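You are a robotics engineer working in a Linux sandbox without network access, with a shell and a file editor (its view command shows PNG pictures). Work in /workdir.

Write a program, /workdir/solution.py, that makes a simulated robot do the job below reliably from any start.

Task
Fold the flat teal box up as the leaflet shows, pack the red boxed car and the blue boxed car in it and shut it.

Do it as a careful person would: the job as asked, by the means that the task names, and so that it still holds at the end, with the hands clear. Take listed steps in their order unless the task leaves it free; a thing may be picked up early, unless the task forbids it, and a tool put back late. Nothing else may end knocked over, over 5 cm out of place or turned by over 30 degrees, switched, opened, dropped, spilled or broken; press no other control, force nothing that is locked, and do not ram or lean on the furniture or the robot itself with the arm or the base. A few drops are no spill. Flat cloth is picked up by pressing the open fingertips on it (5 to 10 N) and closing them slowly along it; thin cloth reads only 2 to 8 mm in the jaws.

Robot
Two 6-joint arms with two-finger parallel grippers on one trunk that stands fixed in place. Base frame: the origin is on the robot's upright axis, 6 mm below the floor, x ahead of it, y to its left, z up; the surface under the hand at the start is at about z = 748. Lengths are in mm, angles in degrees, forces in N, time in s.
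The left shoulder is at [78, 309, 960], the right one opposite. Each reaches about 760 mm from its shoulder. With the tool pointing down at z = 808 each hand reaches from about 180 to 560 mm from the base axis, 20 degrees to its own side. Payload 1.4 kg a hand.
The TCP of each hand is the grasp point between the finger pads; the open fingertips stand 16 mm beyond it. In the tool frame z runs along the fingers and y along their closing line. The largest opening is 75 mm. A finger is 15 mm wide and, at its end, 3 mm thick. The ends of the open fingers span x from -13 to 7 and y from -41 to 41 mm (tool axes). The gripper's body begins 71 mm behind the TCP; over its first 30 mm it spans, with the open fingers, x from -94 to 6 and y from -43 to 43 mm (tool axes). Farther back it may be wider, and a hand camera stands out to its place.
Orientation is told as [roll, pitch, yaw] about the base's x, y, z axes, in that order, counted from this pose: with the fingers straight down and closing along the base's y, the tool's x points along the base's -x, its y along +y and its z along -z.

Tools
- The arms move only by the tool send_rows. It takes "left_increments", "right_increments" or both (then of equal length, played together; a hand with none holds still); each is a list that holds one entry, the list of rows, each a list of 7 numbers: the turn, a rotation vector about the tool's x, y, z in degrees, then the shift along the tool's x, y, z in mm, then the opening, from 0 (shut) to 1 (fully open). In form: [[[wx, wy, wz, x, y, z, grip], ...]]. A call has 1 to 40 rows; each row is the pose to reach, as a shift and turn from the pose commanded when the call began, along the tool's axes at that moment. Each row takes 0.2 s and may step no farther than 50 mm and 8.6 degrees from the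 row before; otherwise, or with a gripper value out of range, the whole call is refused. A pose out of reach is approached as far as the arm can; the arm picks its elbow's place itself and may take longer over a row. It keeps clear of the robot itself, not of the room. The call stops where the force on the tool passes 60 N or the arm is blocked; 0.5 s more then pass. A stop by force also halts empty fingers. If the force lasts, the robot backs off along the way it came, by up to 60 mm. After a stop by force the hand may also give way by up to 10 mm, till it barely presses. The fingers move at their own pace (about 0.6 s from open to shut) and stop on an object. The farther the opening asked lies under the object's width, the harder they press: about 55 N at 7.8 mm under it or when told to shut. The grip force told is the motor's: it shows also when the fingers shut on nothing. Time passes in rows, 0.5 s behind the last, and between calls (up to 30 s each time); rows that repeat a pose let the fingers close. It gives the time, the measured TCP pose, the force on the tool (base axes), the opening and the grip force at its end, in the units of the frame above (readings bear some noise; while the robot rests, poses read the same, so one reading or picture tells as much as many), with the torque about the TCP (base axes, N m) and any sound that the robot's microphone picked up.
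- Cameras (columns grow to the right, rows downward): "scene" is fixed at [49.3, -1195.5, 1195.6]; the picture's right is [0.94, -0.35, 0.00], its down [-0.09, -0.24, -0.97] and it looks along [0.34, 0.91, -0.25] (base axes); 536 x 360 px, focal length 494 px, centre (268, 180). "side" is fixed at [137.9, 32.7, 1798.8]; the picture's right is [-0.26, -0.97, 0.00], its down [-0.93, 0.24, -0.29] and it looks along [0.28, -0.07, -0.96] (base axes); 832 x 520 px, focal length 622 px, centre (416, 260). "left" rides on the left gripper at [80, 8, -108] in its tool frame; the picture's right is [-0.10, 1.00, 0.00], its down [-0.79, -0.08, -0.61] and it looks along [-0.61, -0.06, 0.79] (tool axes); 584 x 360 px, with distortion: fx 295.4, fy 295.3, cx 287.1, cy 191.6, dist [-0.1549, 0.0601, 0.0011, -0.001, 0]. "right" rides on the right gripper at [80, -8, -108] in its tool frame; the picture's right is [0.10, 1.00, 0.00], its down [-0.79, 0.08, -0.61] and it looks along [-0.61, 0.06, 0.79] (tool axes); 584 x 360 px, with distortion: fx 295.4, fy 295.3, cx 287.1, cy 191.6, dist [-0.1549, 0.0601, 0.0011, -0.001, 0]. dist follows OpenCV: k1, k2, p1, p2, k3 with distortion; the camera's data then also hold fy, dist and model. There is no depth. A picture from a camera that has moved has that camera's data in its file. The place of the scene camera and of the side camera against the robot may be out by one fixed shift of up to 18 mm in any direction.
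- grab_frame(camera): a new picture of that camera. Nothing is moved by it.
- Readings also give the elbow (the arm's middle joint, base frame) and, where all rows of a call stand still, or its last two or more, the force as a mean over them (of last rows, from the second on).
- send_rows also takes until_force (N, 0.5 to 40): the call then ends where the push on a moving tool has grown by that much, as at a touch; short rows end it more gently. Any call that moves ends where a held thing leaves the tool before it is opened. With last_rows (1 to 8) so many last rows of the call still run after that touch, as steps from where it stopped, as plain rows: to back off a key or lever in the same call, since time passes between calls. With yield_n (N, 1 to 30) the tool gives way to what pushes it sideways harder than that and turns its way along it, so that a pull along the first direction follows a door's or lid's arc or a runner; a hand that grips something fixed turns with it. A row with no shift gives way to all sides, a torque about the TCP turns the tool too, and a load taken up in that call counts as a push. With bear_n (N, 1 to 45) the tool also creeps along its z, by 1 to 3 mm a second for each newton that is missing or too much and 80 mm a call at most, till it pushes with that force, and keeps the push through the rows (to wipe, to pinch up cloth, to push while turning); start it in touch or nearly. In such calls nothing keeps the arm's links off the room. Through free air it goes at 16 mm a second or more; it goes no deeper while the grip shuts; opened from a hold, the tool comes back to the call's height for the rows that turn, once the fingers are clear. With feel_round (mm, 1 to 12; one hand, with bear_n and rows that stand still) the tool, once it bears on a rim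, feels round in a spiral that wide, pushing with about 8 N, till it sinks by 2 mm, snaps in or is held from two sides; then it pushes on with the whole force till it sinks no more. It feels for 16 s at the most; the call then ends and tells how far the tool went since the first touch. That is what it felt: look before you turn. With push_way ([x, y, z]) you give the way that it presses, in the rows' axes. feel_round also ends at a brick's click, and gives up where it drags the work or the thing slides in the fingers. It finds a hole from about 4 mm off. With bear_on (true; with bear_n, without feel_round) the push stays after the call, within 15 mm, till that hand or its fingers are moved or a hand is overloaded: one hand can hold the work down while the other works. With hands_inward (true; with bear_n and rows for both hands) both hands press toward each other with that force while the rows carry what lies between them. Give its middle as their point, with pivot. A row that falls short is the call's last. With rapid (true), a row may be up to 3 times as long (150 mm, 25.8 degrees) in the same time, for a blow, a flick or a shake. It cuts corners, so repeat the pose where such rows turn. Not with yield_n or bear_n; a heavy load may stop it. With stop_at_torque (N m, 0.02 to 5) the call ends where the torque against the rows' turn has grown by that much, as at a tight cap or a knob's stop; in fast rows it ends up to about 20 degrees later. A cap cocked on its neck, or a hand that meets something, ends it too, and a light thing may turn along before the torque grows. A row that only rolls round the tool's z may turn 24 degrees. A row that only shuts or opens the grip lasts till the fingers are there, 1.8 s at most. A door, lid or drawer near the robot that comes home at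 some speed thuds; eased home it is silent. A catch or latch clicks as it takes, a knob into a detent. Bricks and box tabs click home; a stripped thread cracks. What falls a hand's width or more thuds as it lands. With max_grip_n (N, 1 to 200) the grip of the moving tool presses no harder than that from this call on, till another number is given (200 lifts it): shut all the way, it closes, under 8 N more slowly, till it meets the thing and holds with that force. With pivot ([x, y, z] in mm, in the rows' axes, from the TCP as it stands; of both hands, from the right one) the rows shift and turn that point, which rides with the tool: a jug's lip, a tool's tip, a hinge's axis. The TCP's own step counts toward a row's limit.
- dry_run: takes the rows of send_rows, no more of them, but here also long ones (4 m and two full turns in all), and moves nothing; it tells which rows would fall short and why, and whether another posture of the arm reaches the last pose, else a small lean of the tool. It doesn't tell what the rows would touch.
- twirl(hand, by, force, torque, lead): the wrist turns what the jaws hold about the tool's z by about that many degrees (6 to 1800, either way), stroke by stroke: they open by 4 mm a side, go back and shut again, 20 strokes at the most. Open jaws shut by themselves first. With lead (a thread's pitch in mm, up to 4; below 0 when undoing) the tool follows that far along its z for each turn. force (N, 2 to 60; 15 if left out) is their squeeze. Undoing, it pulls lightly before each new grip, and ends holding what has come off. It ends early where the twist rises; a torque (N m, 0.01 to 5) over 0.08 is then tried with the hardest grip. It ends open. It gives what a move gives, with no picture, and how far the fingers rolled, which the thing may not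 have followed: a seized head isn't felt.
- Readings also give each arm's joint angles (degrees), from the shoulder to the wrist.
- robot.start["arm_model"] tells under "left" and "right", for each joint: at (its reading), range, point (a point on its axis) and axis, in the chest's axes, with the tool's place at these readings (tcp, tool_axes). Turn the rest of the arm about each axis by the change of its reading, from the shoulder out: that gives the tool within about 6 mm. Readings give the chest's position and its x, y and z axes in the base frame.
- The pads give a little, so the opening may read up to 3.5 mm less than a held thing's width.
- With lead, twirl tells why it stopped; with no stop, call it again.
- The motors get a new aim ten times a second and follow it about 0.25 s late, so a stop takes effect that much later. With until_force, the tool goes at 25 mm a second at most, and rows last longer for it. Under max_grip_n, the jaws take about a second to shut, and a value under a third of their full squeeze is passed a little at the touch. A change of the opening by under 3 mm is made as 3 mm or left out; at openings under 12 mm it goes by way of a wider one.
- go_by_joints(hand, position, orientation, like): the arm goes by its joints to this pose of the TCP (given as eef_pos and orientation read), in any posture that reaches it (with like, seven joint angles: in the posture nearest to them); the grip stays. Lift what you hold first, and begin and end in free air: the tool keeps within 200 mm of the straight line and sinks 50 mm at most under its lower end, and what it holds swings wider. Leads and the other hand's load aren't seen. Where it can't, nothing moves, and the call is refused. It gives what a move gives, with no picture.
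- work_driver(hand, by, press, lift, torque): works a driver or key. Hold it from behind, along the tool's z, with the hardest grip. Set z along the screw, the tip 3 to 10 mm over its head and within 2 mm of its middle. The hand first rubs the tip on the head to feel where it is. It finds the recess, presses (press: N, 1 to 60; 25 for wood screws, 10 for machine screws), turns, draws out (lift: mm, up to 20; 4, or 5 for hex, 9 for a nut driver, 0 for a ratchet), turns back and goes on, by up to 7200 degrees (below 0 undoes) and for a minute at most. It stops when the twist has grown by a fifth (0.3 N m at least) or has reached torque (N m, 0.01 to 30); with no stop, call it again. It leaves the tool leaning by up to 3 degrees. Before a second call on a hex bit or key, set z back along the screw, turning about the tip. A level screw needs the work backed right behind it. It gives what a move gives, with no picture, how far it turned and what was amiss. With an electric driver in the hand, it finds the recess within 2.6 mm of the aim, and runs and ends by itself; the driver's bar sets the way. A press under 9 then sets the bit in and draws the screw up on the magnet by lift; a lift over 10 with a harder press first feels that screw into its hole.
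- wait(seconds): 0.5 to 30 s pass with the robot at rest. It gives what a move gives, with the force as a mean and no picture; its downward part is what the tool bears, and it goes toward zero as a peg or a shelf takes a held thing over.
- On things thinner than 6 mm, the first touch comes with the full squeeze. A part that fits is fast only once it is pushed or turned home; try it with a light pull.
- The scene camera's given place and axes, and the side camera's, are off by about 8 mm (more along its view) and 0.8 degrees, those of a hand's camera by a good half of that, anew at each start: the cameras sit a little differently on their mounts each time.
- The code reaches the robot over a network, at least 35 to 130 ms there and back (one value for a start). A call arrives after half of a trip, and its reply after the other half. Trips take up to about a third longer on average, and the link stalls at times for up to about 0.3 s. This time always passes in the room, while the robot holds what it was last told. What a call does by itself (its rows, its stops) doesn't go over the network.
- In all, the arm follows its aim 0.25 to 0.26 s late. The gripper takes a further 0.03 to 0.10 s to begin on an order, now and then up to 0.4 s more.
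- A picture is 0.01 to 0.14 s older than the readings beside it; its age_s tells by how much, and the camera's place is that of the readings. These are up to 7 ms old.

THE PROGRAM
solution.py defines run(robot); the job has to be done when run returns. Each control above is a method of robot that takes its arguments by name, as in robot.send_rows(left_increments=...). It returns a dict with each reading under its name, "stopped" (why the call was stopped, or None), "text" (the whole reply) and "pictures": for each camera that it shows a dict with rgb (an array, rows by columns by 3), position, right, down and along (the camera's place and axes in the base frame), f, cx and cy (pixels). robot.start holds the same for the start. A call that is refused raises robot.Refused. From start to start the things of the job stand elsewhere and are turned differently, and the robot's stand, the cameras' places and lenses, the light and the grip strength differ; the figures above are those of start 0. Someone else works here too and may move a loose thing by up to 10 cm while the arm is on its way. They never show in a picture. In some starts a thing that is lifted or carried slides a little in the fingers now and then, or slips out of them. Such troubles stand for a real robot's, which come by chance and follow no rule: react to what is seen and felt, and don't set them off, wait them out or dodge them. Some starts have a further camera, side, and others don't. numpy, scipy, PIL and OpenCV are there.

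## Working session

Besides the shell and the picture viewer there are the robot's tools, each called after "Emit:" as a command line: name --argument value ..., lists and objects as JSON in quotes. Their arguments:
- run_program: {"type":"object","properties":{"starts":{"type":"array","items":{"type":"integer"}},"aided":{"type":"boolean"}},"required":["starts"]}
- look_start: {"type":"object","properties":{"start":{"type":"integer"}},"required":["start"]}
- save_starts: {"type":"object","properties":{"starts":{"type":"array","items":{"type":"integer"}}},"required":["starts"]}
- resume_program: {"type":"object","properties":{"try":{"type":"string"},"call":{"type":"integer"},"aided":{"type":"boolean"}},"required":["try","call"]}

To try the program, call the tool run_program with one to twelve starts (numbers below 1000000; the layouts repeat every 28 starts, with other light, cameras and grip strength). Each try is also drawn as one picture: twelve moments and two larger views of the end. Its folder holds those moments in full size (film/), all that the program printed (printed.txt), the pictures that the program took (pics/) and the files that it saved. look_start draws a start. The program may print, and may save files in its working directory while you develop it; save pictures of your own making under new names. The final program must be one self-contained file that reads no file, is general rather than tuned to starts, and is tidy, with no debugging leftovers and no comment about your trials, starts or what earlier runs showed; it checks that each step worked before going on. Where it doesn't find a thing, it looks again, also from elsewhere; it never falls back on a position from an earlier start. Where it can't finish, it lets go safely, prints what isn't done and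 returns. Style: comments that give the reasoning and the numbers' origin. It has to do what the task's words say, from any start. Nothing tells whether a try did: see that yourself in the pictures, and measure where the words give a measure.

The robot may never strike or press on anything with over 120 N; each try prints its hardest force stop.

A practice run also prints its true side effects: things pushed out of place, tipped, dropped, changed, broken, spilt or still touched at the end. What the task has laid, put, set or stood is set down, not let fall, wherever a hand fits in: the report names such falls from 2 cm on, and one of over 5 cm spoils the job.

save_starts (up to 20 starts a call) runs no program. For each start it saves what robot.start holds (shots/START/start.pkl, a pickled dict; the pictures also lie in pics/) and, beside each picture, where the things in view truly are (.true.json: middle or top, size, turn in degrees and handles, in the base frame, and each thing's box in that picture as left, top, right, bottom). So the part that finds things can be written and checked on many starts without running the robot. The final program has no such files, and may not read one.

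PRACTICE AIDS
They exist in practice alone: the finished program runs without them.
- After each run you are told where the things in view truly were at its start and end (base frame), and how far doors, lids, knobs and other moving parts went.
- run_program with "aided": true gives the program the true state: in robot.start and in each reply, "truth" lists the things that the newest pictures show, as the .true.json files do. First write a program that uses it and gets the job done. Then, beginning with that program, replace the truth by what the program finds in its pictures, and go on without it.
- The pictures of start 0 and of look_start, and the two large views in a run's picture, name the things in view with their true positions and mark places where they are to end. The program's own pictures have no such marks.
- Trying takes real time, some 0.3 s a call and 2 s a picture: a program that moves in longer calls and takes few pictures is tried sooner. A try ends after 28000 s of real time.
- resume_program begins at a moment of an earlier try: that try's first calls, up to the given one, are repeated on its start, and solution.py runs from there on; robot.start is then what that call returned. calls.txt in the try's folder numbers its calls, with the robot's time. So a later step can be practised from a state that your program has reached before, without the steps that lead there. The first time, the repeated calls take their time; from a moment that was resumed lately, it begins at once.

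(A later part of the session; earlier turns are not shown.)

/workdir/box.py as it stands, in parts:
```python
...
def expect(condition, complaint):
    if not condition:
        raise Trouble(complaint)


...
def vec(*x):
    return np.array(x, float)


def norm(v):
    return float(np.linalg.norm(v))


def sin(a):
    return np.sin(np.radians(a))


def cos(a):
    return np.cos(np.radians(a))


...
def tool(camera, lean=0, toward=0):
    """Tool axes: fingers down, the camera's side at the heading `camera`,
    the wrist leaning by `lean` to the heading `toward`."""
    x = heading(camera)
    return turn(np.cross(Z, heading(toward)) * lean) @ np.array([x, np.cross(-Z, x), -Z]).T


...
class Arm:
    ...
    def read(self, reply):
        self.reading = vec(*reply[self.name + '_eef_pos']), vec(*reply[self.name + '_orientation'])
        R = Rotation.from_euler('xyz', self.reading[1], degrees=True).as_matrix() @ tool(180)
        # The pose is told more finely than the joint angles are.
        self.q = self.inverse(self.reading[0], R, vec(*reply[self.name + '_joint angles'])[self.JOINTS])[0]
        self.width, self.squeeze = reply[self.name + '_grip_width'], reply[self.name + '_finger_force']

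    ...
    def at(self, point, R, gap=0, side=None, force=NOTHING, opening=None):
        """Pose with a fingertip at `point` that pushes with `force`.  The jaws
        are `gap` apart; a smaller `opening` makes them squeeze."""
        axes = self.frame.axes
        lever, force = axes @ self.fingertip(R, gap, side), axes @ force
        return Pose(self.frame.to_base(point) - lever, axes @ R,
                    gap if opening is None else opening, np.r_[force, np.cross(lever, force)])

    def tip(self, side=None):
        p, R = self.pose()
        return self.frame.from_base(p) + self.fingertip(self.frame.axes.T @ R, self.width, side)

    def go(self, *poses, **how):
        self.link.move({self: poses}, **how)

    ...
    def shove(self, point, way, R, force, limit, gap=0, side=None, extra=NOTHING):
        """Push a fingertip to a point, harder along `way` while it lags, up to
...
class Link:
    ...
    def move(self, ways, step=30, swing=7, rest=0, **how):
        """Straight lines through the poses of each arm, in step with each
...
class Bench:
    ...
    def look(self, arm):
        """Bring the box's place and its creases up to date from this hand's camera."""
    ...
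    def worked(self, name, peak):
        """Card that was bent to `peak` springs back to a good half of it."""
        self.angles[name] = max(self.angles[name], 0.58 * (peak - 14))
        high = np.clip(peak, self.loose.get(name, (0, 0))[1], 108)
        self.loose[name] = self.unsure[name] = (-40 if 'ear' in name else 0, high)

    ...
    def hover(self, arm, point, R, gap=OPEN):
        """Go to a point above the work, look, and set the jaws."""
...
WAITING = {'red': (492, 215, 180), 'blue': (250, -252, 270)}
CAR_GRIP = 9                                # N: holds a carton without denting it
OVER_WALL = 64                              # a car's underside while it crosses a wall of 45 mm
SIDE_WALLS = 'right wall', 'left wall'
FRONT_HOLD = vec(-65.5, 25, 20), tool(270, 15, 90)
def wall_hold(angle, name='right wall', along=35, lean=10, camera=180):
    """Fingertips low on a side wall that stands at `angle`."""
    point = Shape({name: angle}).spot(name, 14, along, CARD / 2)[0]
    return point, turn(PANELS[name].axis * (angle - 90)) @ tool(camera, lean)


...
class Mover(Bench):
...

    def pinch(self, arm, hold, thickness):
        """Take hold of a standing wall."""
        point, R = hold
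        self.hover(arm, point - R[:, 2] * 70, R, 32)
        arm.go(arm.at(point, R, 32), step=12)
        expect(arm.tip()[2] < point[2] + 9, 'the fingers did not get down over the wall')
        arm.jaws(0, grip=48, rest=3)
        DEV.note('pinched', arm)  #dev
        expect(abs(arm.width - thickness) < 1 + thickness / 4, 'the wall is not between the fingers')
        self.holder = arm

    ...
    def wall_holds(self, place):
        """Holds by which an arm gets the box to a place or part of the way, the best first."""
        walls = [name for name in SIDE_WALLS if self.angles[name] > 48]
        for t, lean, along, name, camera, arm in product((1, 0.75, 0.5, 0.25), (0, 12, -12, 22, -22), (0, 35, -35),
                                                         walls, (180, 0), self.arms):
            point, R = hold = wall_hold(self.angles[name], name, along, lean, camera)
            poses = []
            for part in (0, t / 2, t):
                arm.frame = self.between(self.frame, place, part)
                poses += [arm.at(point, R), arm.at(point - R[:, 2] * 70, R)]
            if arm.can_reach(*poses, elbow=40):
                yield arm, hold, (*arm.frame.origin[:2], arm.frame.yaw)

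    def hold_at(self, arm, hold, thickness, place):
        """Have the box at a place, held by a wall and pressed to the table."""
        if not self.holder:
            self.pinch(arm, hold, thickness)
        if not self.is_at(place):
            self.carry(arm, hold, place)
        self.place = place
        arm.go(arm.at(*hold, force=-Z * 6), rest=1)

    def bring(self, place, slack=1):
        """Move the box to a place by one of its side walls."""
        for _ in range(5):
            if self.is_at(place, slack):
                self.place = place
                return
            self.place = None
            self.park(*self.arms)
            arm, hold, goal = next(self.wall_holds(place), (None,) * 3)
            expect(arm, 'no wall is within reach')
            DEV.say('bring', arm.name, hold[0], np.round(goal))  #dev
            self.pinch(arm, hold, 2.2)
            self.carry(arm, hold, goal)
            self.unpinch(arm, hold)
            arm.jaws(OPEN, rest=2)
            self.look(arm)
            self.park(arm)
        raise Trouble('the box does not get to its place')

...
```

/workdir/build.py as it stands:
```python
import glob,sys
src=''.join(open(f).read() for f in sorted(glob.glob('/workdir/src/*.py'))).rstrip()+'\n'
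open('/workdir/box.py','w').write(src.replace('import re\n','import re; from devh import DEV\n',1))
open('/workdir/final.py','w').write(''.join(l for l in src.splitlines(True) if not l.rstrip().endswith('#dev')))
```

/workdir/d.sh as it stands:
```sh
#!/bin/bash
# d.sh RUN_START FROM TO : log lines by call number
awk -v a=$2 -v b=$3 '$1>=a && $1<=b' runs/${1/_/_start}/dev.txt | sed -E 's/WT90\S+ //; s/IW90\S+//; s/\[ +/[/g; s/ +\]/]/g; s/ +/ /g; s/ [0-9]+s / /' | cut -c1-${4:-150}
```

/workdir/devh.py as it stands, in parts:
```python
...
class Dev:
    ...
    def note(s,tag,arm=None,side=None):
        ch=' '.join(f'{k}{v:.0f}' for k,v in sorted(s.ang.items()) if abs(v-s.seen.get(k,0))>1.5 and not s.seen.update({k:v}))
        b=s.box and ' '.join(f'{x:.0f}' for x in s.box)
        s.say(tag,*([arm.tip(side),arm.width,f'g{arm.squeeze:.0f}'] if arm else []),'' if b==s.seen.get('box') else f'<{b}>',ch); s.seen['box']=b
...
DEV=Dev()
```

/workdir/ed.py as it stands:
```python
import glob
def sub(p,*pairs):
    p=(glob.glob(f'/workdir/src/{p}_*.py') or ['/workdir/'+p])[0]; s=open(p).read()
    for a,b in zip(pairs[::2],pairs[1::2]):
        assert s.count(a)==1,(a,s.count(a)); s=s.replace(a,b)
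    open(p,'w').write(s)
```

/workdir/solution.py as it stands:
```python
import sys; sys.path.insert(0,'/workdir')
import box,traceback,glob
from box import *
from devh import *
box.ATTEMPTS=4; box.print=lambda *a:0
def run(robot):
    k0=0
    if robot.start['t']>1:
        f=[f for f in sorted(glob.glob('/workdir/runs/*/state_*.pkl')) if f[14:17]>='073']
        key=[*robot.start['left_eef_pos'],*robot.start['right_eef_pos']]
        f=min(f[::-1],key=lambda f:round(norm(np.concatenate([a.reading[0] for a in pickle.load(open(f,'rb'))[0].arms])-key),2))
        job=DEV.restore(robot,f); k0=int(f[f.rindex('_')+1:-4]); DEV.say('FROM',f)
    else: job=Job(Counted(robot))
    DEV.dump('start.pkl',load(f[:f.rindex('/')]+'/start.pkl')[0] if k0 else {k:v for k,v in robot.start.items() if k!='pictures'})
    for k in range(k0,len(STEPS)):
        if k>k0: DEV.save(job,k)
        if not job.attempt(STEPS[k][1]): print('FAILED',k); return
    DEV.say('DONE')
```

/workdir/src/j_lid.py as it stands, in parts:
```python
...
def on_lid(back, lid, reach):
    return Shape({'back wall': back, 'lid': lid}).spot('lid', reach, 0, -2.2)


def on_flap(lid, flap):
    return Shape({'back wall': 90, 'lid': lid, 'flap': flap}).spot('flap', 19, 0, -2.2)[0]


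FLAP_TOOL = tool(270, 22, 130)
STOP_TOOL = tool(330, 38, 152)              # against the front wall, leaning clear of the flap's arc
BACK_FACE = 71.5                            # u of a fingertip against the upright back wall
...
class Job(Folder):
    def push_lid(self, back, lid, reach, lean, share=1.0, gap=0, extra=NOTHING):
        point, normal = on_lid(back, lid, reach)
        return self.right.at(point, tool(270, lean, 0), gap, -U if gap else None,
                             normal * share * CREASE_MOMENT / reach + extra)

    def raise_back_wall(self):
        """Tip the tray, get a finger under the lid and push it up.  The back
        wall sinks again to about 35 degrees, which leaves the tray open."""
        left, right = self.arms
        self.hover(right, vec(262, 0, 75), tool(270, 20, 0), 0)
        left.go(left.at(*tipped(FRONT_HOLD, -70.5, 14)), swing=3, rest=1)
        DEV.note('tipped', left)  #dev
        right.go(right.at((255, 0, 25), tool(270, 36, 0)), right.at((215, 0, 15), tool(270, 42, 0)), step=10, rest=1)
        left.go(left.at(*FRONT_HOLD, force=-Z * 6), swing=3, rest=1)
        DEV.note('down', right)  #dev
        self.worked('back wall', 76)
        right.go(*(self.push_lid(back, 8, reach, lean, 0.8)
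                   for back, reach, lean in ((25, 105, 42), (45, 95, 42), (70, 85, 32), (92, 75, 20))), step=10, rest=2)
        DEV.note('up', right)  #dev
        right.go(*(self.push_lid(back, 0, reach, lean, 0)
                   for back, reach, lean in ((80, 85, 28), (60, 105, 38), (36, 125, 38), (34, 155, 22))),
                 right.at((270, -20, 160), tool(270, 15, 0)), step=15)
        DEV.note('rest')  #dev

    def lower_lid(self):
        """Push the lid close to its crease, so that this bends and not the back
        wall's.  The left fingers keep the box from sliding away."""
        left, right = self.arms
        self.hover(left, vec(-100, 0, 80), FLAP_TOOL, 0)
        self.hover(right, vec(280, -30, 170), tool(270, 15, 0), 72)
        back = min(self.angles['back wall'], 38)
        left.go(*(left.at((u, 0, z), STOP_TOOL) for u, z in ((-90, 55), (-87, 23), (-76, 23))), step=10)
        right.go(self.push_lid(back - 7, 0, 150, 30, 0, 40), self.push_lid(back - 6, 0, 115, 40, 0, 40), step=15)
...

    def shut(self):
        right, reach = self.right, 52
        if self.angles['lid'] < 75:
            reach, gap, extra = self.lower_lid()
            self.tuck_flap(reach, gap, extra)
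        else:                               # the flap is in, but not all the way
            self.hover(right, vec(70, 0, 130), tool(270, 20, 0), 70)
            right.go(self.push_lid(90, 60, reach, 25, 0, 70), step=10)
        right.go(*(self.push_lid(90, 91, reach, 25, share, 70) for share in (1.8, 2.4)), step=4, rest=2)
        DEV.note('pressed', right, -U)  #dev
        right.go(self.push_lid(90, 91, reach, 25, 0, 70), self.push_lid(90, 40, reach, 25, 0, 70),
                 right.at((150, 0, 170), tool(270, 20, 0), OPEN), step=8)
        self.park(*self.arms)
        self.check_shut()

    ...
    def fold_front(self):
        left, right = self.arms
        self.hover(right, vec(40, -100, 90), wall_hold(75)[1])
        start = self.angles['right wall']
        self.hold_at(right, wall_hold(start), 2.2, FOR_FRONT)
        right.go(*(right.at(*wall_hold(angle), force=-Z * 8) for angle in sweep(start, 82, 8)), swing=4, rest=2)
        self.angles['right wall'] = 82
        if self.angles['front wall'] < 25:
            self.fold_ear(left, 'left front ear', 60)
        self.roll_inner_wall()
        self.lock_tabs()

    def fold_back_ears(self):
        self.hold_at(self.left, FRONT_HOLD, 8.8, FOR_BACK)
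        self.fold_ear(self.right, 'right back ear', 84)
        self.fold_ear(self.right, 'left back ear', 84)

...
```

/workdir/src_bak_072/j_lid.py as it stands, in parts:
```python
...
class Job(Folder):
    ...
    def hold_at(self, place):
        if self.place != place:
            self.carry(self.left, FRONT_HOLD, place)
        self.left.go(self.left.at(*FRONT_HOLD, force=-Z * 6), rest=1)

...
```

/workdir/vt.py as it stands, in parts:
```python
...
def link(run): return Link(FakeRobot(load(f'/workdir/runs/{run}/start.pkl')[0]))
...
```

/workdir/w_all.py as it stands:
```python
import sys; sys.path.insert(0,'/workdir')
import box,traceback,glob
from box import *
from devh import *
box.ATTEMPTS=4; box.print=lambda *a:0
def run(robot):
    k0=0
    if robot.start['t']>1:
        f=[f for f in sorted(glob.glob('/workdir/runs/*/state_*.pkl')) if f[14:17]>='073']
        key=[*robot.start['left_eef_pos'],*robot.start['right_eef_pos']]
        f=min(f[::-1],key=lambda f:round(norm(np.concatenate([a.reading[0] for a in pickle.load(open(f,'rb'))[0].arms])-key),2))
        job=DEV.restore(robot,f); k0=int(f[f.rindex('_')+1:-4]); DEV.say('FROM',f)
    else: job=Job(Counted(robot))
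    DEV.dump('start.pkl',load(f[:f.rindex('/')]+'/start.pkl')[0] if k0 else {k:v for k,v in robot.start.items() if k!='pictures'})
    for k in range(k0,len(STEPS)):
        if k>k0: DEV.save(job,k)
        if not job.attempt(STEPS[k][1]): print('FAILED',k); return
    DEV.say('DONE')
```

```bash
cd /workdir && cat src/d_*.py
```

```text
# ----------------------------------------------------------- seeing the box

Fit = namedtuple('Fit', 'frame angles axes origin covariance found share seen')
# Outline of a finger: z, x of its back, its thickness (tool frame).
FINGER = ((17, -7, 3), (-20, -42, 12), (-58, -94, 29))
# How far a fit may stray from the expected tilts, yaw (degrees) and x, y, z.
CALIBRATED = vec(.3, .3, 4, 12, 12, 1.2)
UNCALIBRATED = vec(10, 10, 10, 60, 60, 60)


class View:
    """A hand camera's picture, with the camera's place at that moment."""

    def __init__(self, arm, picture):
        self.arm, self.q, self.lens = arm, arm.q, picture
        self.locate()
        self.rgb = picture['rgb'].astype(np.float32)
        r, g, b = np.moveaxis(cv2.GaussianBlur(self.rgb, (0, 0), 0.6), 2, 0)
        self.cyan = (g + b) / 2 - r
        # +1 on teal in any light; -1 on wood, grey and the blue car.
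        teal = (self.cyan - 2.5 * np.maximum(b - 1.3 * g, 0)) / (r + g + b + 30)
        # Slits and far cut edges are too thin to lose the colour: they count by their dip.
        around = cv2.morphologyEx(self.cyan, cv2.MORPH_CLOSE, np.ones((7, 7)))
        dip = (around - self.cyan) / (abs(around) + 12)
        self.teal = np.maximum(np.minimum((teal - 0.055) / 0.045, 1) - 4 * np.maximum(dip - 0.15, 0), -1)
        self.free = self.not_robot()

    def locate(self):
        """Work out the camera's place with the arm's present calibration."""
        (p, R, _, _), (place, axes) = self.arm.chain(self.q + self.arm.offset(self.q)), self.arm.mount()
        self.eye, self.axes, self.tip = p + R @ place, R @ axes, p + TIP * R[:, 2]

    def in_lens(self, points):
        """Pixels of points in the camera's frame; far off for those out of view."""
        k1, k2, p1, p2, _ = self.lens['dist']
        depth = np.maximum(points[..., 2], 1e-3)
        x, y = points[..., 0] / depth, points[..., 1] / depth
        rr = np.minimum(x * x + y * y, 3)
        x, y = np.clip(x, -9, 9), np.clip(y, -9, 9)
        radial = 1 + rr * (k1 + k2 * rr) + 2 * (p1 * y + p2 * x)
        return np.stack([self.lens['f'] * (x * radial + p2 * rr) + self.lens['cx'] - 0.5,
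                         self.lens['fy'] * (y * radial + p1 * rr) + self.lens['cy'] - 0.5], axis=-1)

    def pixels(self, points):
        return self.in_lens((points - self.eye) @ self.axes)

    @staticmethod
    def lookup(image, pixels):
        column, row = np.moveaxis(np.rint(pixels).astype(int), -1, 0)
        return image[row.clip(0, image.shape[0] - 1), column.clip(0, image.shape[1] - 1)]

    def not_robot(self):
        free = np.zeros(self.teal.shape, np.uint8)
        free[1:300, 1:-1] = 1               # the gripper's body fills the rows below
        for arm in self.arm.link.arms:
            p, R, joints, _ = arm.chain(arm.q + arm.offset(arm.q))
            for s in (-1, 1):
                finger = np.array([(x, s * (arm.width / 2 + y), z) for z, back, thick in FINGER
                                   for x in (back, 7) for y in (0, thick)]) @ R.T + p
                if ((finger - self.eye) @ self.axes[:, 2]).min() > 30:
                    cv2.fillConvexPoly(free, cv2.convexHull(self.pixels(finger).astype(np.int32)), 0)
            balls = [(p + R @ vec(x, 0, z), radius) for x, z, radius in HAND_BALLS]
            balls += [(centre, 40) for centre in np.linspace(joints[2], joints[3], 6)]
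            for centre, radius in balls if arm is not self.arm else ():
                depth = (centre - self.eye) @ self.axes[:, 2]
                if depth > radius:
                    cv2.circle(free, self.pixels(centre).astype(int).tolist(),
                               int(1.15 * radius * self.lens['f'] / depth), 0, -1)
        return cv2.erode(free, np.ones((9, 9), np.uint8)) > 0

    def normals(self, points, ways, across):
        pixels = self.pixels(points)
        normals = (self.pixels(points + ways) - pixels)[:, ::-1] * (1, -1)
        normals *= np.sum(normals * (self.pixels(points + across) - pixels), axis=1, keepdims=True)
        return pixels, normals / (np.linalg.norm(normals, axis=1, keepdims=True) + 1e-12)

    @staticmethod
    def drops(image, pixels, normals, offsets):
        """By how much the image falls over 2 px, at offsets along the normals."""
        at = pixels[:, None] + normals[:, None] * offsets[..., None]
        before, after = (map_coordinates(image, np.moveaxis(at + s * normals[:, None], 2, 0)[::-1],
                                         order=1, mode='nearest') for s in (-1, 1))
        return before - after

    def find_edges(self, pixels, normals, reach):
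        """Offsets along the normals to where the teal ends, and which were found."""
        offsets = np.arange(-reach, reach + 0.1, 0.5)
        drops = self.drops(self.teal, pixels, normals, offsets)
        drops *= self.lookup(self.free, pixels[:, None] + normals[:, None] * offsets[:, None])
        best = np.argmax(drops * np.exp(-0.5 * (offsets / reach) ** 2), axis=1)
        # The unscaled colour difference tells the exact place: blur doesn't shift it.
        near = offsets[best, None] + np.arange(-2, 2.1, 0.5)
        weights = self.drops(self.cyan, pixels, normals, near)
        weights = np.maximum(weights - 0.6 * weights.max(1, keepdims=True), 1e-6)
        return np.sum(weights * near, 1) / weights.sum(1), drops[np.arange(len(best)), best] > 0.6

    def match(self, shape, axes, origin, reach, panels=True):
        """The model's edges in view, and where the picture has them."""
        index, points, ways, across = shape.edges(
            (self.eye - origin) @ axes, 1.7 / self.lens['f'],
            lambda points: panels & self.lookup(self.free, self.pixels(points @ axes.T + origin)))
        points = points @ axes.T + origin
        pixels, normals = self.normals(points, ways @ axes.T, across @ axes.T)
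        return (index, points, pixels, normals) + self.find_edges(pixels, normals, reach)

    def search(self, frame, angles, reach, swing, step):
        """The frame within `reach` and `swing` that has most teal just inside
        the box's outline and least just outside, with that score."""
        eye, margin = frame.from_base(self.eye), 1.1 * step
        _, points, _, across = Shape(angles).edges(eye, margin / norm(eye), lambda points: points[:, 0] < np.inf)
        every = len(points) // 90 + 1
        probes = np.array([points - margin * across, points + margin * across])[:, ::every]
        grid = np.arange(-reach, reach + 0.1, step)
        shifts = np.array([(x, y, 0) for x in grid for y in grid])
        teal, best = cv2.GaussianBlur(self.teal, (0, 0), 1.5) * self.free, []
        for yaw in np.linspace(-swing, swing, 2 * int(swing / step * 2) + 1):
            turned = Frame(frame.origin, frame.yaw + yaw)
            inside, outside = self.lookup(teal, self.pixels(turned.to_base(probes)[:, None] + shifts[:, None]))
            # An outline across plain card or plain table counts against a place.
            scores = (np.sum(inside - outside - 0.6 * abs(inside * outside), axis=1)
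                      - np.linalg.norm(shifts, axis=1) / step / 3 - abs(yaw) / step)
            best.append((scores.max(), Frame(frame.origin + shifts[scores.argmax()], turned.yaw)))
        return max(best, key=lambda b: b[0])

    def scan(self, fit, name, low, high):
        """The angle of one crease at which most edges are where they should be."""
        k = NAMES.index(name)
        panels = (TURNS_WITH[:, k] | TURNS_WITH[k])[EDGE_PANEL]

        def score(angle):
            offsets, found = self.match(Shape({**fit.angles, name: angle}), fit.axes, fit.origin, 4, panels)[4:]
            return np.sum(found * np.exp(-0.5 * (offsets / 2) ** 2) - 0.35) - 0.01 * abs(angle - fit.angles[name])

        return max(np.arange(low, high + 1, 2.0), key=score)

    def fit(self, frame, angles, spread=CALIBRATED, play=None, reaches=(10, 6, 4, 2.5, 2.5), skip=()):
        """Refine the box's pose and crease angles on the edges.  `play` tells by
        how much each crease may have changed; panels in `skip` are left out.
        The pose turns about the fingertip, where it has to be right."""
        spread = np.r_[spread, [(play or {}).get(name, 0.01) for name in NAMES]]
        panels = ~TURNS_WITH[:, [NAMES.index(name) for name in skip]].any(1)[EDGE_PANEL]
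        x = np.zeros(len(spread))

        def state():
            R = turn(x[:3])
            return (R @ frame.axes, self.tip + R @ (frame.origin - self.tip) + x[3:6],
                    {name: angles.get(name, 0) + change for name, change in zip(NAMES, x[6:])})

        for reach in reaches:
            axes, origin, now = state()
            shape = Shape(now)
            index, points, pixels, normals, offsets, found = self.match(shape, axes, origin, reach, panels)
            # Pixels that an edge shifts per mm that its point moves, then per unknown.
            rate = np.array([np.sum((self.pixels(points + e) - pixels) * normals, 1) for e in np.eye(3)]).T
            J = [np.radians(np.cross(points - self.tip, rate)), rate]
            for k, panel in enumerate(PANELS.values()):
                pivot = axes @ (shape.R[k] @ panel.pivot + shape.t[k]) + origin
                J.append(np.radians(np.cross(points - pivot, rate) @ axes @ shape.R[k] @ panel.axis)
                         * TURNS_WITH[EDGE_PANEL[index], k])
            J, change = np.column_stack(J), np.zeros(len(x))
            for scale in (1, 0.5, 0.25, 0.25):
                # Neighbouring samples share their errors: each counts as good to 2 px.
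                weights = found / (1 + ((offsets - J @ change) / (scale * reach)) ** 2) / 2 ** 2
                covariance = np.linalg.inv((J.T * weights) @ J + np.diag(spread ** -2))
                change = covariance @ ((J.T * weights) @ offsets - x / spread ** 2)
            x += change
        good = found & (abs(offsets - J @ change) < 1.3)
        axes, origin, now = state()
        yaw = frame.yaw + x[2]
        level = Frame(self.tip - turn(Z * yaw) @ axes.T @ (self.tip - origin), yaw)
        seen = dict(zip(NAMES, np.bincount(EDGE_PANEL[index], good, len(NAMES))))
        return Fit(level, now, axes, origin, covariance, good.sum(), good.sum() / max(len(good), 1), seen)
```

```bash
cd /workdir && ./d.sh 081_10 393 422; ./d.sh 081_17 345 380 ; ./d.sh 081_18 365 413; cat dry2.py | head -60
```

```text
393 TROUBLE the lid has sprung open shut:1706 check_shut:1715 BW52 FL54 LID46
403 let go 
405 look l 0.80/207 [2.3 0.2 0.1 0.6] BW?56/52~1.5 LID?38/46~1.8 FL?63/54~1.9 LBE?90/90~1.2 LW?86/90~1.9 RBE?88/90~1.7 RW?91/90~0.9
408 look l 0.96/184 [1.2 -1.8 0.1 0.6] BW56/52~1.9 LID40/46~2.3 FL63/54~3.0
411 look r 0.89/197 [3. -1.9 0.6 0.4] LID42/46~1.7 FL63/54~2.6
415 up [52.3 -3.9 146.3] 71.6 g0 BW60 LID49
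416 slid 49 [58.2 -3.9 91.7] 71.6 g0 BW62 LID58
418 shove 2.2 lag 19.4 [24.7 0. 66.5] [37.2 -3.8 82.4] 71.4 g0 BW73 LBE109 LID60 LW88 RBE106 RW88
419 shove 4.2 lag 18.2 [24.7 0. 66.5] [35.6 -4. 81.7] 71.6 g0 
420 shove 6.0 lag 15.8 [24.7 0. 66.5] [33.3 -4. 80.1] 71.6 g0 BW76
420 TROUBLE the lid does not come down as it should shut:1696 lower_lid:1663 
345 SAVED 10
347 look l 0.94/170 [-0.3 -1.6 -0.3 -0.3] BW?38/37~1.8
350 look r 0.86/368 [1.3 -2. -0.1 0.1] 
354 up [53.4 -1.6 146.1] 72.5 g0 <330 41 749 -65 0> BW91 LID7
355 slid 50 [60.8 -0.9 93.2] 72.5 g0 <330 41 749 -64 0> LID9
357 shove 2.2 lag 0.2 [24. 0. 66.8] [26.4 -0.8 66.1] 72.5 g0 LID61
358 backed [-0. 0. -0.] [25.1 -2.2 64.] 55.4 g0 <328 41 749 -64 0> LID64
361 68 66 4.0 rear [73.3 -2. 32.8] [-68.5 -0.1 84.1] 0.0 g38 
362 68 81 4.0 rear [72. -1.8 33.2] [-59.2 1.3 79.3] 0.0 g38 <329 41 749 -64 0> FL96
363 68 108 4.0 rear [71.5 -1.3 32.8] [-50.9 1.6 75.] 0.0 g38 <330 41 749 -65 0> FL117
364 68 108 3.2 rear [71.6 -1.3 33.2] [-51.4 1.6 74.8] 0.0 g38 <330 40 749 -65 0> FL114
365 73 106 2.4 rear [70.8 -0.8 31.5] [-53.1 1.5 64.] 0.0 g38 <331 37 749 -64 0> FL107 LID69
366 79 103 2.0 rear [70.6 -0.4 29.] [-55.7 1.6 50.7] 0.0 g39 FL105 LID72
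367 eased FL96 LID75
369 pressed [17.8 -0.6 55.9] 69.9 g2 <328 44 749 -64 0> BW87 FL90 LID78
375 cars [np.float64(0.65), np.float64(0.75)]
376 TROUBLE the lid has sprung open shut:1706 check_shut:1715 <309 75 749 -64 0> FL69 LID44
365 TROUBLE the lid has sprung open shut:1706 check_shut:1715 <317 56 733 -66 0> FL68 LID43
375 let go 
377 look l 0.97/239 [0.7 0.1 0.7 0.3] BW?52/51~1.6 LID?42/43~1.7 FL?66/68~0.8 LBE?90/90~1.3 LW?96/95~1.4 RBE?89/90~1.5 RW?92/92~1.0
380 look l 0.97/187 [-0.7 -2.4 -0.3 0.1] 
383 look r 0.76/180 [-2.6 -2.9 -0.1 0.2] 
387 up [52.8 -1.7 148.] 71.6 g0 BW63 LID48
388 slid 50 [58. -1.4 92.2] 71.6 g0 BW66 LID58
390 shove 2.2 lag -0.8 [24.2 0. 66.7] [23.7 -1.2 66.1] 71.6 g0 <317 57 733 -66 0> BW84 LID73
391 backed [0.1 -0. 0.1] [25.1 -1. 63.1] 55.6 g0 BW88 LID71
394 68 67 4.0 rear [73.4 -0.9 31.9] [-66.9 0.1 82.3] 0.0 g42 
395 68 82 4.0 rear [71.7 -1.5 32.4] [-59.6 1.2 78.3] 0.0 g42 <316 58 733 -66 0> FL84
396 68 108 4.0 rear [72.6 -1.4 32.] [-52.5 1.2 74.3] 0.0 g42 BW86 FL107 LID74
397 68 108 3.7 rear [72.8 -1.4 32.] [-52.4 1.2 74.1] 0.0 g42 
398 73 106 3.4 rear [73.1 -1.4 31.6] [-54.3 1.2 64.6] 0.0 g42 LID79
399 79 103 3.1 rear [72.7 -1.2 29.6] [-57. 1.2 49.3] 0.0 g42 FL103 LID84
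400 eased <317 57 733 -66 0> FL91
402 pressed [21. -0.8 43.2] 70.0 g1 <315 59 733 -66 0> FL86 LID94
408 cars [0, 0]
411 look r 0.89/169 [0.4 1.3 1.1 -0.2] 
413 proud -1.0
413 DONE
"""offline run of the job on perfect arms: reach, shelf, table, hand-hand, hand-box and hand-room clearance"""
import sys,os,pickle,traceback; sys.path.insert(0,'/workdir'); os.makedirs('/tmp/dry',exist_ok=True); os.chdir('/tmp/dry')
import geo,lay,box
from box import *
from devh import *
from scipy.spatial import cKDTree
DEV.dry=True; DEV.car=lambda *a:0; DEV.peek=lambda *a:0; rep={}; MIN={}; rows=[0,0,0]
def boxgap(job,P):
    sh=Shape(job.angles); Q=job.frame.from_base(P); best=(99,'')
    for (n,p),R,t in zip(PANELS.items(),sh.R,sh.t):
        if 'slot' in n or 'tab' in n or (p.corners@R.T+t)[:,2].max()<8: continue
        best=min(best,((((Q-t)@R)@p.normals.T-p.limits).max(1).min(),n))
    return best
def thinggap(P):
    best=(99,'')
    for t in OTHERS:
        if 'size' not in t or 'centre' not in t: continue
        d=abs(Frame(vec(*t['centre']),t['yaw']).from_base(P))-vec(*t['size'])/2; best=min(best,((np.linalg.norm(np.maximum(d,0),axis=1)+np.minimum(d.max(1),0)).min(),t['name']))
    return best
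def play(l,commands,rest=0,grip=None,loaded=False):
    st=[f for f in traceback.extract_stack() if f.filename.endswith('box.py')]; ln=' '.join(f'{f.name}:{f.lineno}' for f in st if f.name not in('go','move','travel','jaws')); trav=any(f.name=='travel' for f in st)
    N=len(next(iter(commands.values()))); rows[0]+=N+rest; rows[1]+=1
    for k in range(N):
        for a,c in commands.items(): a.sent=c[k][0]; a.q=TRUE.get(c[k][0].tobytes(),c[k][0]); a.width=max(c[k][1],HELD.get(a,0))
        if k%2 and k<N-1: continue
        C={a:geo.arm(a.name,a.q,a.width) for a in l.arms}; S={a:np.concatenate(geo.arm(a.name,a.sent,a.width)) for a in l.arms}; M={a:np.concatenate(C[a]) for a in C}
        hh=min(cKDTree(M[l.arms[0]]).query(M[l.arms[1]])[0].min(),cKDTree(S[l.arms[0]]).query(S[l.arms[1]])[0].min()+5); z=JOB.frame.origin[2]
        for a in commands:
            d=min(geo.slab(X[a]+[0,0,dz]) for X in(M,S) for dz in((731-z,751-z) if ALL else (0,))); tb=C[a][1][:,2].min()-z; m=a.margin(a.sent)
            rm=(geo.room(M[a],z),'') if ALL and not any(w in ln for w in('lay_out','pack')) else thinggap(M[a]); bx=boxgap(JOB,M[a] if trav else C[a][1]) if 'carry:' not in ln else (99,'')
            V_={'joint':m-4,'shelf':d-10,'hands':hh-25,'table':tb-10,'room '+rm[1]:rm[0]-8,'box '+bx[1]:bx[0]-8}; bad=min(V_.values())
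            for n,v in V_.items():
                if v<MIN.get(n,(99,))[0] and 'park' not in ln: MIN[n]=(round(v),ln.split()[-1]+a.name[0])
            if bad<rep.get((ln,a.name),(0,))[0]: rep[ln,a.name]=(bad,f'{ln} {a.name[0]} {k}/{N} tip{JOB.frame.from_base(a.pose()[0]+16*a.pose()[1][:,2]).round()} '+(f'q{a.sent.round()} ' if m<4 else '')+' '.join(f'{n}{v:.0f}' for n,v in V_.items() if v<0))
TRUE={}; HELD={}; jf=Arm.joints_for
def joints_for(s,pose,q=None): q,c=jf(s,pose,q); TRUE[c.tobytes()]=q; return q,c
Arm.joints_for=joints_for; Link.play=play; Arm.trim=lambda s:0; Link.wait=lambda s,t:0; Link.picture=lambda s,a:rows.__setitem__(2,rows[2]+1); box.expect=lambda c,m:0; box.View=lambda *a:0
def look(s,arm,*a,**k): arm.frame=s.frame; s.unsure={}; rows[2]+=1
Bench.look=look; box.find_car=lambda views,colour,*a:JOB.cars[colour]._replace(score=1)
cc=Mover.carry_car
def carry_car(s,arm,*a): HELD[arm]=36; cc(s,arm,*a); HELD.clear()
Mover.carry_car=carry_car
class R: pass
def go(s,stages):
    global JOB,OTHERS
    R.start=pickle.load(open(f'/workdir/shots/{s}/start.pkl','rb')); JOB=j=Job(R); j.frame,cars,OTHERS=lay.things(s); rep.clear(); j.frame=Frame(j.frame.origin-Z*1.5,j.frame.yaw)
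    j.cars={c:Car(j.on_table(*t['centre'][:2]).origin,t['yaw'],86,1) for c,t in zip(('red','blue'),cars)}; j.park(*j.arms)
    try:
        for name,f in stages: f(j)
    except Trouble as e: print(s,'TROUBLE',e,[f'{f.name}:{f.lineno}' for f in traceback.extract_tb(e.__traceback__)][1:4])
    for v in rep.values(): print(s,v[1])
if __name__=='__main__':
    ALL=len(sys.argv)<2
    if ALL: go(6,STEPS[1:]); print('rows,calls,pictures',rows,'time',rows[0]*.2+rows[1]*.6)
    elif sys.argv[1]=='full':
        for s in map(int,sys.argv[2:]): go(s,STEPS[1:])
    else:
        for s in (range(28) if sys.argv[1]=='all' else map(int,sys.argv[1:])): go(s,STEPS[1:2])
```

```bash
cd /workdir && cp -r src src_bak_081 && cat > e1.py <<'EOF'
from ed import sub
s=open('src/j_lid.py').read()
a=s.index("    def lower_lid(self):"); b=s.index("    def shut(self):")
new='''    def stand_lid_up(self):
        """Raise the back wall by the lid.  Returns how far from the lid's crease the finger ends."""
        right, back = self.right, min(self.angles['back wall'], 38)
        self.worked('back wall', 90)
        if self.angles['lid'] > 20:
            # A lid that was bent before is pushed low, or its wings would come down on the back ears.
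            right.go(*(right.at((u, 0, z), LID_TOOL, 55, -U, -U * push) for u, z, push in
                       ((175, 95, 0), (125, 56, 0), (85, 56, 1), (55, 56, 2.2), (32, 68, 1.5))), step=8, rest=1)
            DEV.note('low', right, -U)  #dev
            return 52
        right.go(self.push_lid(back - 7, 0, 150, 30, 0, 40), self.push_lid(back - 6, 0, 115, 40, 0, 40), step=15)
        right.go(self.push_lid(65, 0, 112, 34, 1, 72), self.push_lid(91, 8, 105, 25, 1, 72), step=8, rest=1)
        DEV.note('up', right, -U)  #dev
        for down in (3, 4.5, 6, 7.5, 9):    # N that slide the finger down the lid
            right.go(self.push_lid(91, 10, 52, 28, 1, 72, -Z * down), step=8, rest=1)
            reach = norm((right.tip(-U) - on_lid(90, 0, 0)[0])[::2])
            DEV.note(f'slid {reach:.0f}', right, -U)  #dev
            if reach < 57:
                break
        right.go(*(self.push_lid(91, lid, reach, 33, 1, 72, -Z * 1.5 * (lid < 35)) for lid in range(20, 63, 7)), step=8)
        return reach

    def lower_lid(self):
        """Push the lid close to its crease, so that this bends and not the back
        wall's.  The left fingers keep the box from sliding away."""
        left, right = self.arms
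        self.hover(left, vec(-100, 0, 80), FLAP_TOOL, 0)
        self.hover(right, vec(280, -30, 170), tool(270, 15, 0), 72)
        left.go(*(left.at((u, 0, z), STOP_TOOL) for u, z in ((-90, 55), (-87, 23), (-76, 23))), step=10)
        reach = self.stand_lid_up()
        self.worked('lid', 68)
        point, normal = on_lid(90, 68, reach)
        extra = normal * (right.shove(point, normal, LID_TOOL, 2.2, 6, 72, -U) - 2.2)
        expect(abs((point - right.tip(-U)) @ normal) < 6, 'the lid does not come down as it should')
        # The other finger goes behind the back wall and takes up the push on the flap.
        gap = (BACK_FACE - point[0]) / cos(33) - 1
        right.go(self.push_lid(90, 68, reach, 33, 1, gap, extra), rest=2)
        DEV.note(f'backed {extra}', right, -U)  #dev
        left.go(left.at((-98, 0, 32), STOP_TOOL), left.at((-104, 0, 80), FLAP_TOOL), step=15, rest=2)
        return reach, gap, extra

    def tuck_flap(self, reach, gap, extra):
        """Hold the flap past square while both hands lower it behind the front wall."""
        left, right = self.arms
        self.angles.update({'back wall': 90, 'lid': 64})
        self.unsure = {'lid': (45, 80)}
        self.look(left)
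        start, first, force = self.angles['back wall'] + self.angles['lid'] - 90, self.angles['flap'], 4
        left.go(left.at(on_flap(start, first - 25), FLAP_TOOL), step=15, rest=1)
        self.worked('lid', 85)
        # The lid's and the flap's angle, and the shares of their pushes.
        for lid, flap, down, share in ((start, first, 1, 0), (start, first + 15, 0.65, 0.8), (start, 108, 0.55, 1),
                                       (max(start, 66), 108, 0.6, 1), (73, 106, 0.9, 1), (79, 103, 1.3, 1),
                                       (85, 103, 1.9, 0.9)):
            guide = min(lid, 79)            # the left finger stops over the front wall
            push = force * share * vec(sin(guide), 0, -cos(guide)) - Z * (70 < lid < 80)
            counter = extra - U * force * share * 0.6
            self.link.move({left: [left.at(on_flap(guide, flap), FLAP_TOOL, force=push)],
                            right: [self.push_lid(90, lid + 68 - start, reach, 33, down, gap, counter)]},
                           step=4, rest=2)
            DEV.note(f'{lid:.0f} {flap:.0f} {force:.1f} front {right.tip(-U)} rear {right.tip(U)}', left)  #dev
            if flap > 100:                  # the distance between the hands tells the flap's angle
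                lag = on_flap(guide, flap)[0] - left.tip()[0] + right.tip(U)[0] - BACK_FACE
                force = np.clip(force + lag / 5, 2, 10)
        self.link.move({left: [left.at(on_flap(79, 103) - U * 8, FLAP_TOOL)],
                        right: [self.push_lid(90, 88, reach, 33, 1.65, gap, extra)]}, step=4, rest=1)
        DEV.note('eased')  #dev
        left.go(left.at((-100, 0, 70), FLAP_TOOL))

'''
open('src/j_lid.py','w').write(s[:a]+new+s[b:])
sub('j',"FLAP_TOOL = tool(270, 22, 130)\n","LID_TOOL, FLAP_TOOL = tool(270, 33, 0), tool(270, 22, 130)\n")
sub('h',"CAR_GRIP = 9                                # N: holds a carton without denting it","CAR_GRIP = 6                                # N: under 8 the jaws shut slowly, and don't crush a carton")
sub('h','''        walls = [name for name in SIDE_WALLS if self.angles[name] > 48]
        for t, lean, along, name, camera, arm in product((1, 0.75, 0.5, 0.25), (0, 12, -12, 22, -22), (0, 35, -35),
                                                         walls, (180, 0), self.arms):
            point, R = hold = wall_hold(self.angles[name], name, along, lean, camera)
            poses = []
''','''        walls = [name for name in SIDE_WALLS if self.angles[name] > 48]
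        holds = [(arm, wall_hold(self.angles[name], name, along, lean, camera)) for lean, along, name, camera, arm in
                 product((0, 12, -12, 22, -22), (0, 35, -35), walls, (180, 0), self.arms)]
        if self.angles['front wall'] == 90:             # locked; later the lid stands between the side walls
            holds.insert(0, (self.left, FRONT_HOLD))
        for t, (arm, hold) in product((1, 0.75, 0.5, 0.25), holds):
            (point, R), poses = hold, []
''','''    def pinch(self, arm, hold, thickness):
        """Take hold of a standing wall."""
        point, R = hold
''','''    def pinch(self, arm, hold):
        """Take hold of a standing wall."""
        (point, R), thickness = hold, 8.8 if hold is FRONT_HOLD else 2.2        # as the jaws read them
''',"def hold_at(self, arm, hold, thickness, place):","def hold_at(self, arm, hold, place):","            self.pinch(arm, hold, thickness)","            self.pinch(arm, hold)","self.pinch(arm, hold, 2.2)","self.pinch(arm, hold)")
s=open('src/j_lid.py').read().replace("FRONT_HOLD, 8.8, ","FRONT_HOLD, ").replace("wall_hold(start), 2.2, ","wall_hold(start), "); open('src/j_lid.py','w').write(s)
EOF
python e1.py && python build.py && cat t19.py | head -30; cmp solution.py w_all.py
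```

```text
from rl import *
from multiprocessing import Pool
import glob,os
def one(run):
    Ls=load(f'/workdir/runs/{run}/looks.pkl'); out=[]
    if not os.path.exists(f'/workdir/runs/{run}/state_1.pkl'): return ''
    j1=pickle.load(open(f'/workdir/runs/{run}/state_1.pkl','rb'))[0]
    res={'red':[],'blue':[]}
    for L in Ls:
        if not (L['tag']=='survey' or run=='073_start4' and L['n'] in (66,68,70,77,79,81)): continue
        job,arm=rebuild(run,L)
        for a,b in zip(job.arms,j1.arms): a.errors=b.errors
        arm.q=L['q']; v=View(arm,L['c'])
        for colour,s in (('red',1),('blue',-1)):
            c=find_car([v],colour,j1.on_table(400,180*s).origin,280); e=norm(c.place-j1.cars[colour].place)+abs(wrap(c.yaw-j1.cars[colour].yaw,180))/2
            res[colour].append(f"{c.score*100:.0f}{'' if e<16 or c.score==0 else 'x'}")
    return run+' '+' | '.join(' '.join(r) for r in res.values())
if __name__=='__main__':
    runs={os.path.basename(r).split('_')[1]:os.path.basename(r) for r in sorted(glob.glob('/workdir/runs/06[1-6]*')+glob.glob('/workdir/runs/073*')) if os.path.exists(r+'/state_1.pkl')}
    print(*Pool(2).map(one,runs.values()),sep='\n')
```

Emit:
resume_program --try "081_start4" --call 321 --aided true

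```text
start 4: the program ran to its end; ended at 729 s after 37 calls; force stops 0; side effects: none; picture: runs/082_start4/film.png
truly, at the start (base frame, mm): flat teal box middle [339.0, 36.0, 736.0], turned -61.0 degrees; boxed car middle [287.0, 291.0, 749.0], turned -170.0 degrees; flat teal box inside top [340.0, 36.0, 738.0], turned -61.0 degrees; boxed car middle [424.0, -173.0, 749.0], turned -78.0 degrees; finned valve cover middle [395.0, -417.0, 744.0], turned -89.0 degrees; flat teal box left back ear middle [371.0, 165.0, 736.0], turned to 0.0 degrees (shut 90.0, open 0.0); carburetor middle [285.0, -419.0, 748.0], turned -89.0 degrees; flat teal box left side middle [292.0, 122.0, 736.0], turned to 0.0 degrees (shut 90.0, open 0.0); flat teal box left lid wing middle [454.0, 199.0, 736.0], turned to 0.0 degrees (shut 90.0, open 0.0); flat teal box back wall middle [419.0, 79.0, 736.0], turned to -0.0 degrees (shut 90.0, open 0.0); intake manifold middle [398.0, -337.0, 746.0], turned -89.0 degrees; model engine leaflet middle [576.0, -544.0, 868.0], turned -89.0 degrees; crank pulley middle [288.0, -339.0, 743.0], turned -89.0 degrees; flat teal box lid middle [494.0, 120.0, 736.0], turned to -0.0 degrees (shut 90.0, open 0.0); flat teal box left front ear middle [210.0, 77.0, 736.0], turned to -0.0 degrees (shut 90.0, open 0.0); square mast middle [364.0, 463.0, 820.0], turned -89.0 degrees
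truly, at the end (base frame, mm): flat teal box middle [344.0, 38.0, 736.0], turned -156.0 degrees; boxed car middle [374.0, 45.0, 752.0], turned 113.0 degrees; flat teal box inside top [345.0, 36.0, 738.0], turned -156.0 degrees; boxed car middle [320.0, 24.0, 752.0], turned -67.0 degrees; crank pulley middle [288.0, -339.0, 743.0], turned -89.0 degrees; intake manifold middle [398.0, -337.0, 746.0], turned -89.0 degrees; flat teal box wall top middle [318.0, 98.0, 780.0], turned to 81.0 degrees (shut 90.0, open 0.0); square mast middle [364.0, 463.0, 820.0], turned -89.0 degrees; flat teal box left front ear middle [363.0, 118.0, 758.0], turned to 89.5 degrees (shut 90.0, open 0.0); flat teal box front wall middle [316.0, 101.0, 758.0], turned to 89.4 degrees (shut 90.0, open 0.0); flat teal box inner wall middle [319.0, 95.0, 759.0], turned to 98.0 degrees (shut 90.0, open 0.0); carburetor middle [285.0, -419.0, 748.0], turned -89.0 degrees; flat teal box lid flap middle [321.0, 91.0, 756.0], turned to 84.0 degrees (shut 90.0, open 0.0); finned valve cover middle [395.0, -417.0, 744.0], turned -89.0 degrees; battery cover middle [224.0, 420.0, 748.0], turned -89.0 degrees; flat teal box right front ear middle [273.0, 78.0, 758.0], turned to 89.5 degrees (shut 90.0, open 0.0)
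truly, parts that move: flat teal box left back ear turns from 90 (shut) to 0 (open) degrees: 0 at the start, -46.1 to 172 on the way, 89.6 at the end; flat teal box left side turns from 90 (shut) to 0 (open) degrees: 0 at the start, 0 to 151.9 on the way, 89.7 at the end; flat teal box left lid wing turns from 90 (shut) to 0 (open) degrees: 0 at the start, 0 to 172 on the way, 91.1 at the end; flat teal box back wall turns from 90 (shut) to 0 (open) degrees: -0 at the start, -1.6 to 90.7 on the way, 87.3 at the end; flat teal box lid turns from 90 (shut) to 0 (open) degrees: -0 at the start, -0.5 to 95.7 on the way, 95.5 at the end; flat teal box left front ear turns from 90 (shut) to 0 (open) degrees: -0 at the start, -46.1 to 147.8 on the way, 89.5 at the end; flat teal box right front ear turns from 90 (shut) to 0 (open) degrees: -0 at the start, -0 to 145.5 on the way, 89.5 at the end; flat teal box front wall turns from 90 (shut) to 0 (open) degrees: -0 at the start, -0 to 90.7 on the way, 89.4 at the end
```

Emit:
resume_program --try "081_start17" --call 345 --aided true

```text
start 17: the program ran to its end; ended at 761 s after 37 calls; force stops 0; side effects: none; picture: runs/083_start17/film.png
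truly, at the start (base frame, mm): flat teal box middle [339.0, -50.0, 749.0], turned -84.0 degrees; boxed car middle [398.0, 164.0, 761.0], turned 133.0 degrees; flat teal box inside top [341.0, -50.0, 750.0], turned -84.0 degrees; boxed car middle [265.0, -247.0, 761.0], turned 58.0 degrees; square mast middle [323.0, 385.0, 830.0], turned -85.0 degrees; flat teal box right side middle [349.0, -148.0, 749.0], turned to 0.0 degrees (shut 90.0, open 0.0); flat teal box right back ear middle [438.0, -138.0, 749.0], turned to 0.0 degrees (shut 90.0, open 0.0); intake manifold middle [406.0, -411.0, 759.0], turned -85.0 degrees; block battery middle [180.0, 414.0, 758.0], turned -85.0 degrees; flat teal box right front ear middle [256.0, -157.0, 749.0], turned to -0.0 degrees (shut 90.0, open 0.0); start tree base middle [304.0, 554.0, 767.0], turned -85.0 degrees; crank pulley middle [296.0, -420.0, 755.0], turned -85.0 degrees; battery cover middle [186.0, 334.0, 760.0], turned -85.0 degrees; flat teal box right lid wing middle [526.0, -120.0, 749.0], turned to 0.0 degrees (shut 90.0, open 0.0); start tree leaflet middle [502.0, 570.0, 880.0], turned -85.0 degrees; flat teal box back wall middle [429.0, -41.0, 749.0], turned to -0.0 degrees (shut 90.0, open 0.0)
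truly, at the end (base frame, mm): flat teal box middle [330.0, 41.0, 749.0], turned -154.0 degrees; boxed car middle [360.0, 51.0, 764.0], turned 116.0 degrees; flat teal box inside top [330.0, 39.0, 750.0], turned -154.0 degrees; boxed car middle [308.0, 24.0, 764.0], turned 115.0 degrees; square mast middle [323.0, 385.0, 830.0], turned -85.0 degrees; flat teal box wall top middle [300.0, 100.0, 792.0], turned to 82.3 degrees (shut 90.0, open 0.0); battery cover middle [186.0, 334.0, 760.0], turned -85.0 degrees; flat teal box left front ear middle [345.0, 122.0, 770.0], turned to 89.5 degrees (shut 90.0, open 0.0); flat teal box front wall middle [299.0, 103.0, 770.0], turned to 89.4 degrees (shut 90.0, open 0.0); flat teal box inner wall middle [302.0, 97.0, 771.0], turned to 96.7 degrees (shut 90.0, open 0.0); crank pulley middle [296.0, -420.0, 755.0], turned -85.0 degrees; flat teal box lid flap middle [304.0, 93.0, 768.0], turned to 84.0 degrees (shut 90.0, open 0.0); intake manifold middle [406.0, -411.0, 759.0], turned -85.0 degrees; flat teal box right front ear middle [256.0, 78.0, 770.0], turned to 89.5 degrees (shut 90.0, open 0.0); block battery middle [180.0, 414.0, 758.0], turned -85.0 degrees; flat teal box right back ear middle [312.0, -41.0, 770.0], turned to 89.4 degrees (shut 90.0, open 0.0)
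truly, parts that move: flat teal box right side turns from 90 (shut) to 0 (open) degrees: 0 at the start, 0 to 138.4 on the way, 89.7 at the end; flat teal box right back ear turns from 90 (shut) to 0 (open) degrees: 0 at the start, -8.2 to 172 on the way, 89.4 at the end; flat teal box right front ear turns from 90 (shut) to 0 (open) degrees: -0 at the start, -8.2 to 147 on the way, 89.5 at the end; flat teal box right lid wing turns from 90 (shut) to 0 (open) degrees: 0 at the start, 0 to 172 on the way, 92.5 at the end; flat teal box back wall turns from 90 (shut) to 0 (open) degrees: -0 at the start, -1.9 to 90.6 on the way, 87.3 at the end; flat teal box left side turns from 90 (shut) to 0 (open) degrees: 0 at the start, 0 to 158.7 on the way, 89.7 at the end; flat teal box front wall turns from 90 (shut) to 0 (open) degrees: -0 at the start, -0 to 90.7 on the way, 89.4 at the end; flat teal box wall top turns from 90 (shut) to 0 (open) degrees: -0 at the start, -0 to 84.7 on the way, 82.3 at the end
```

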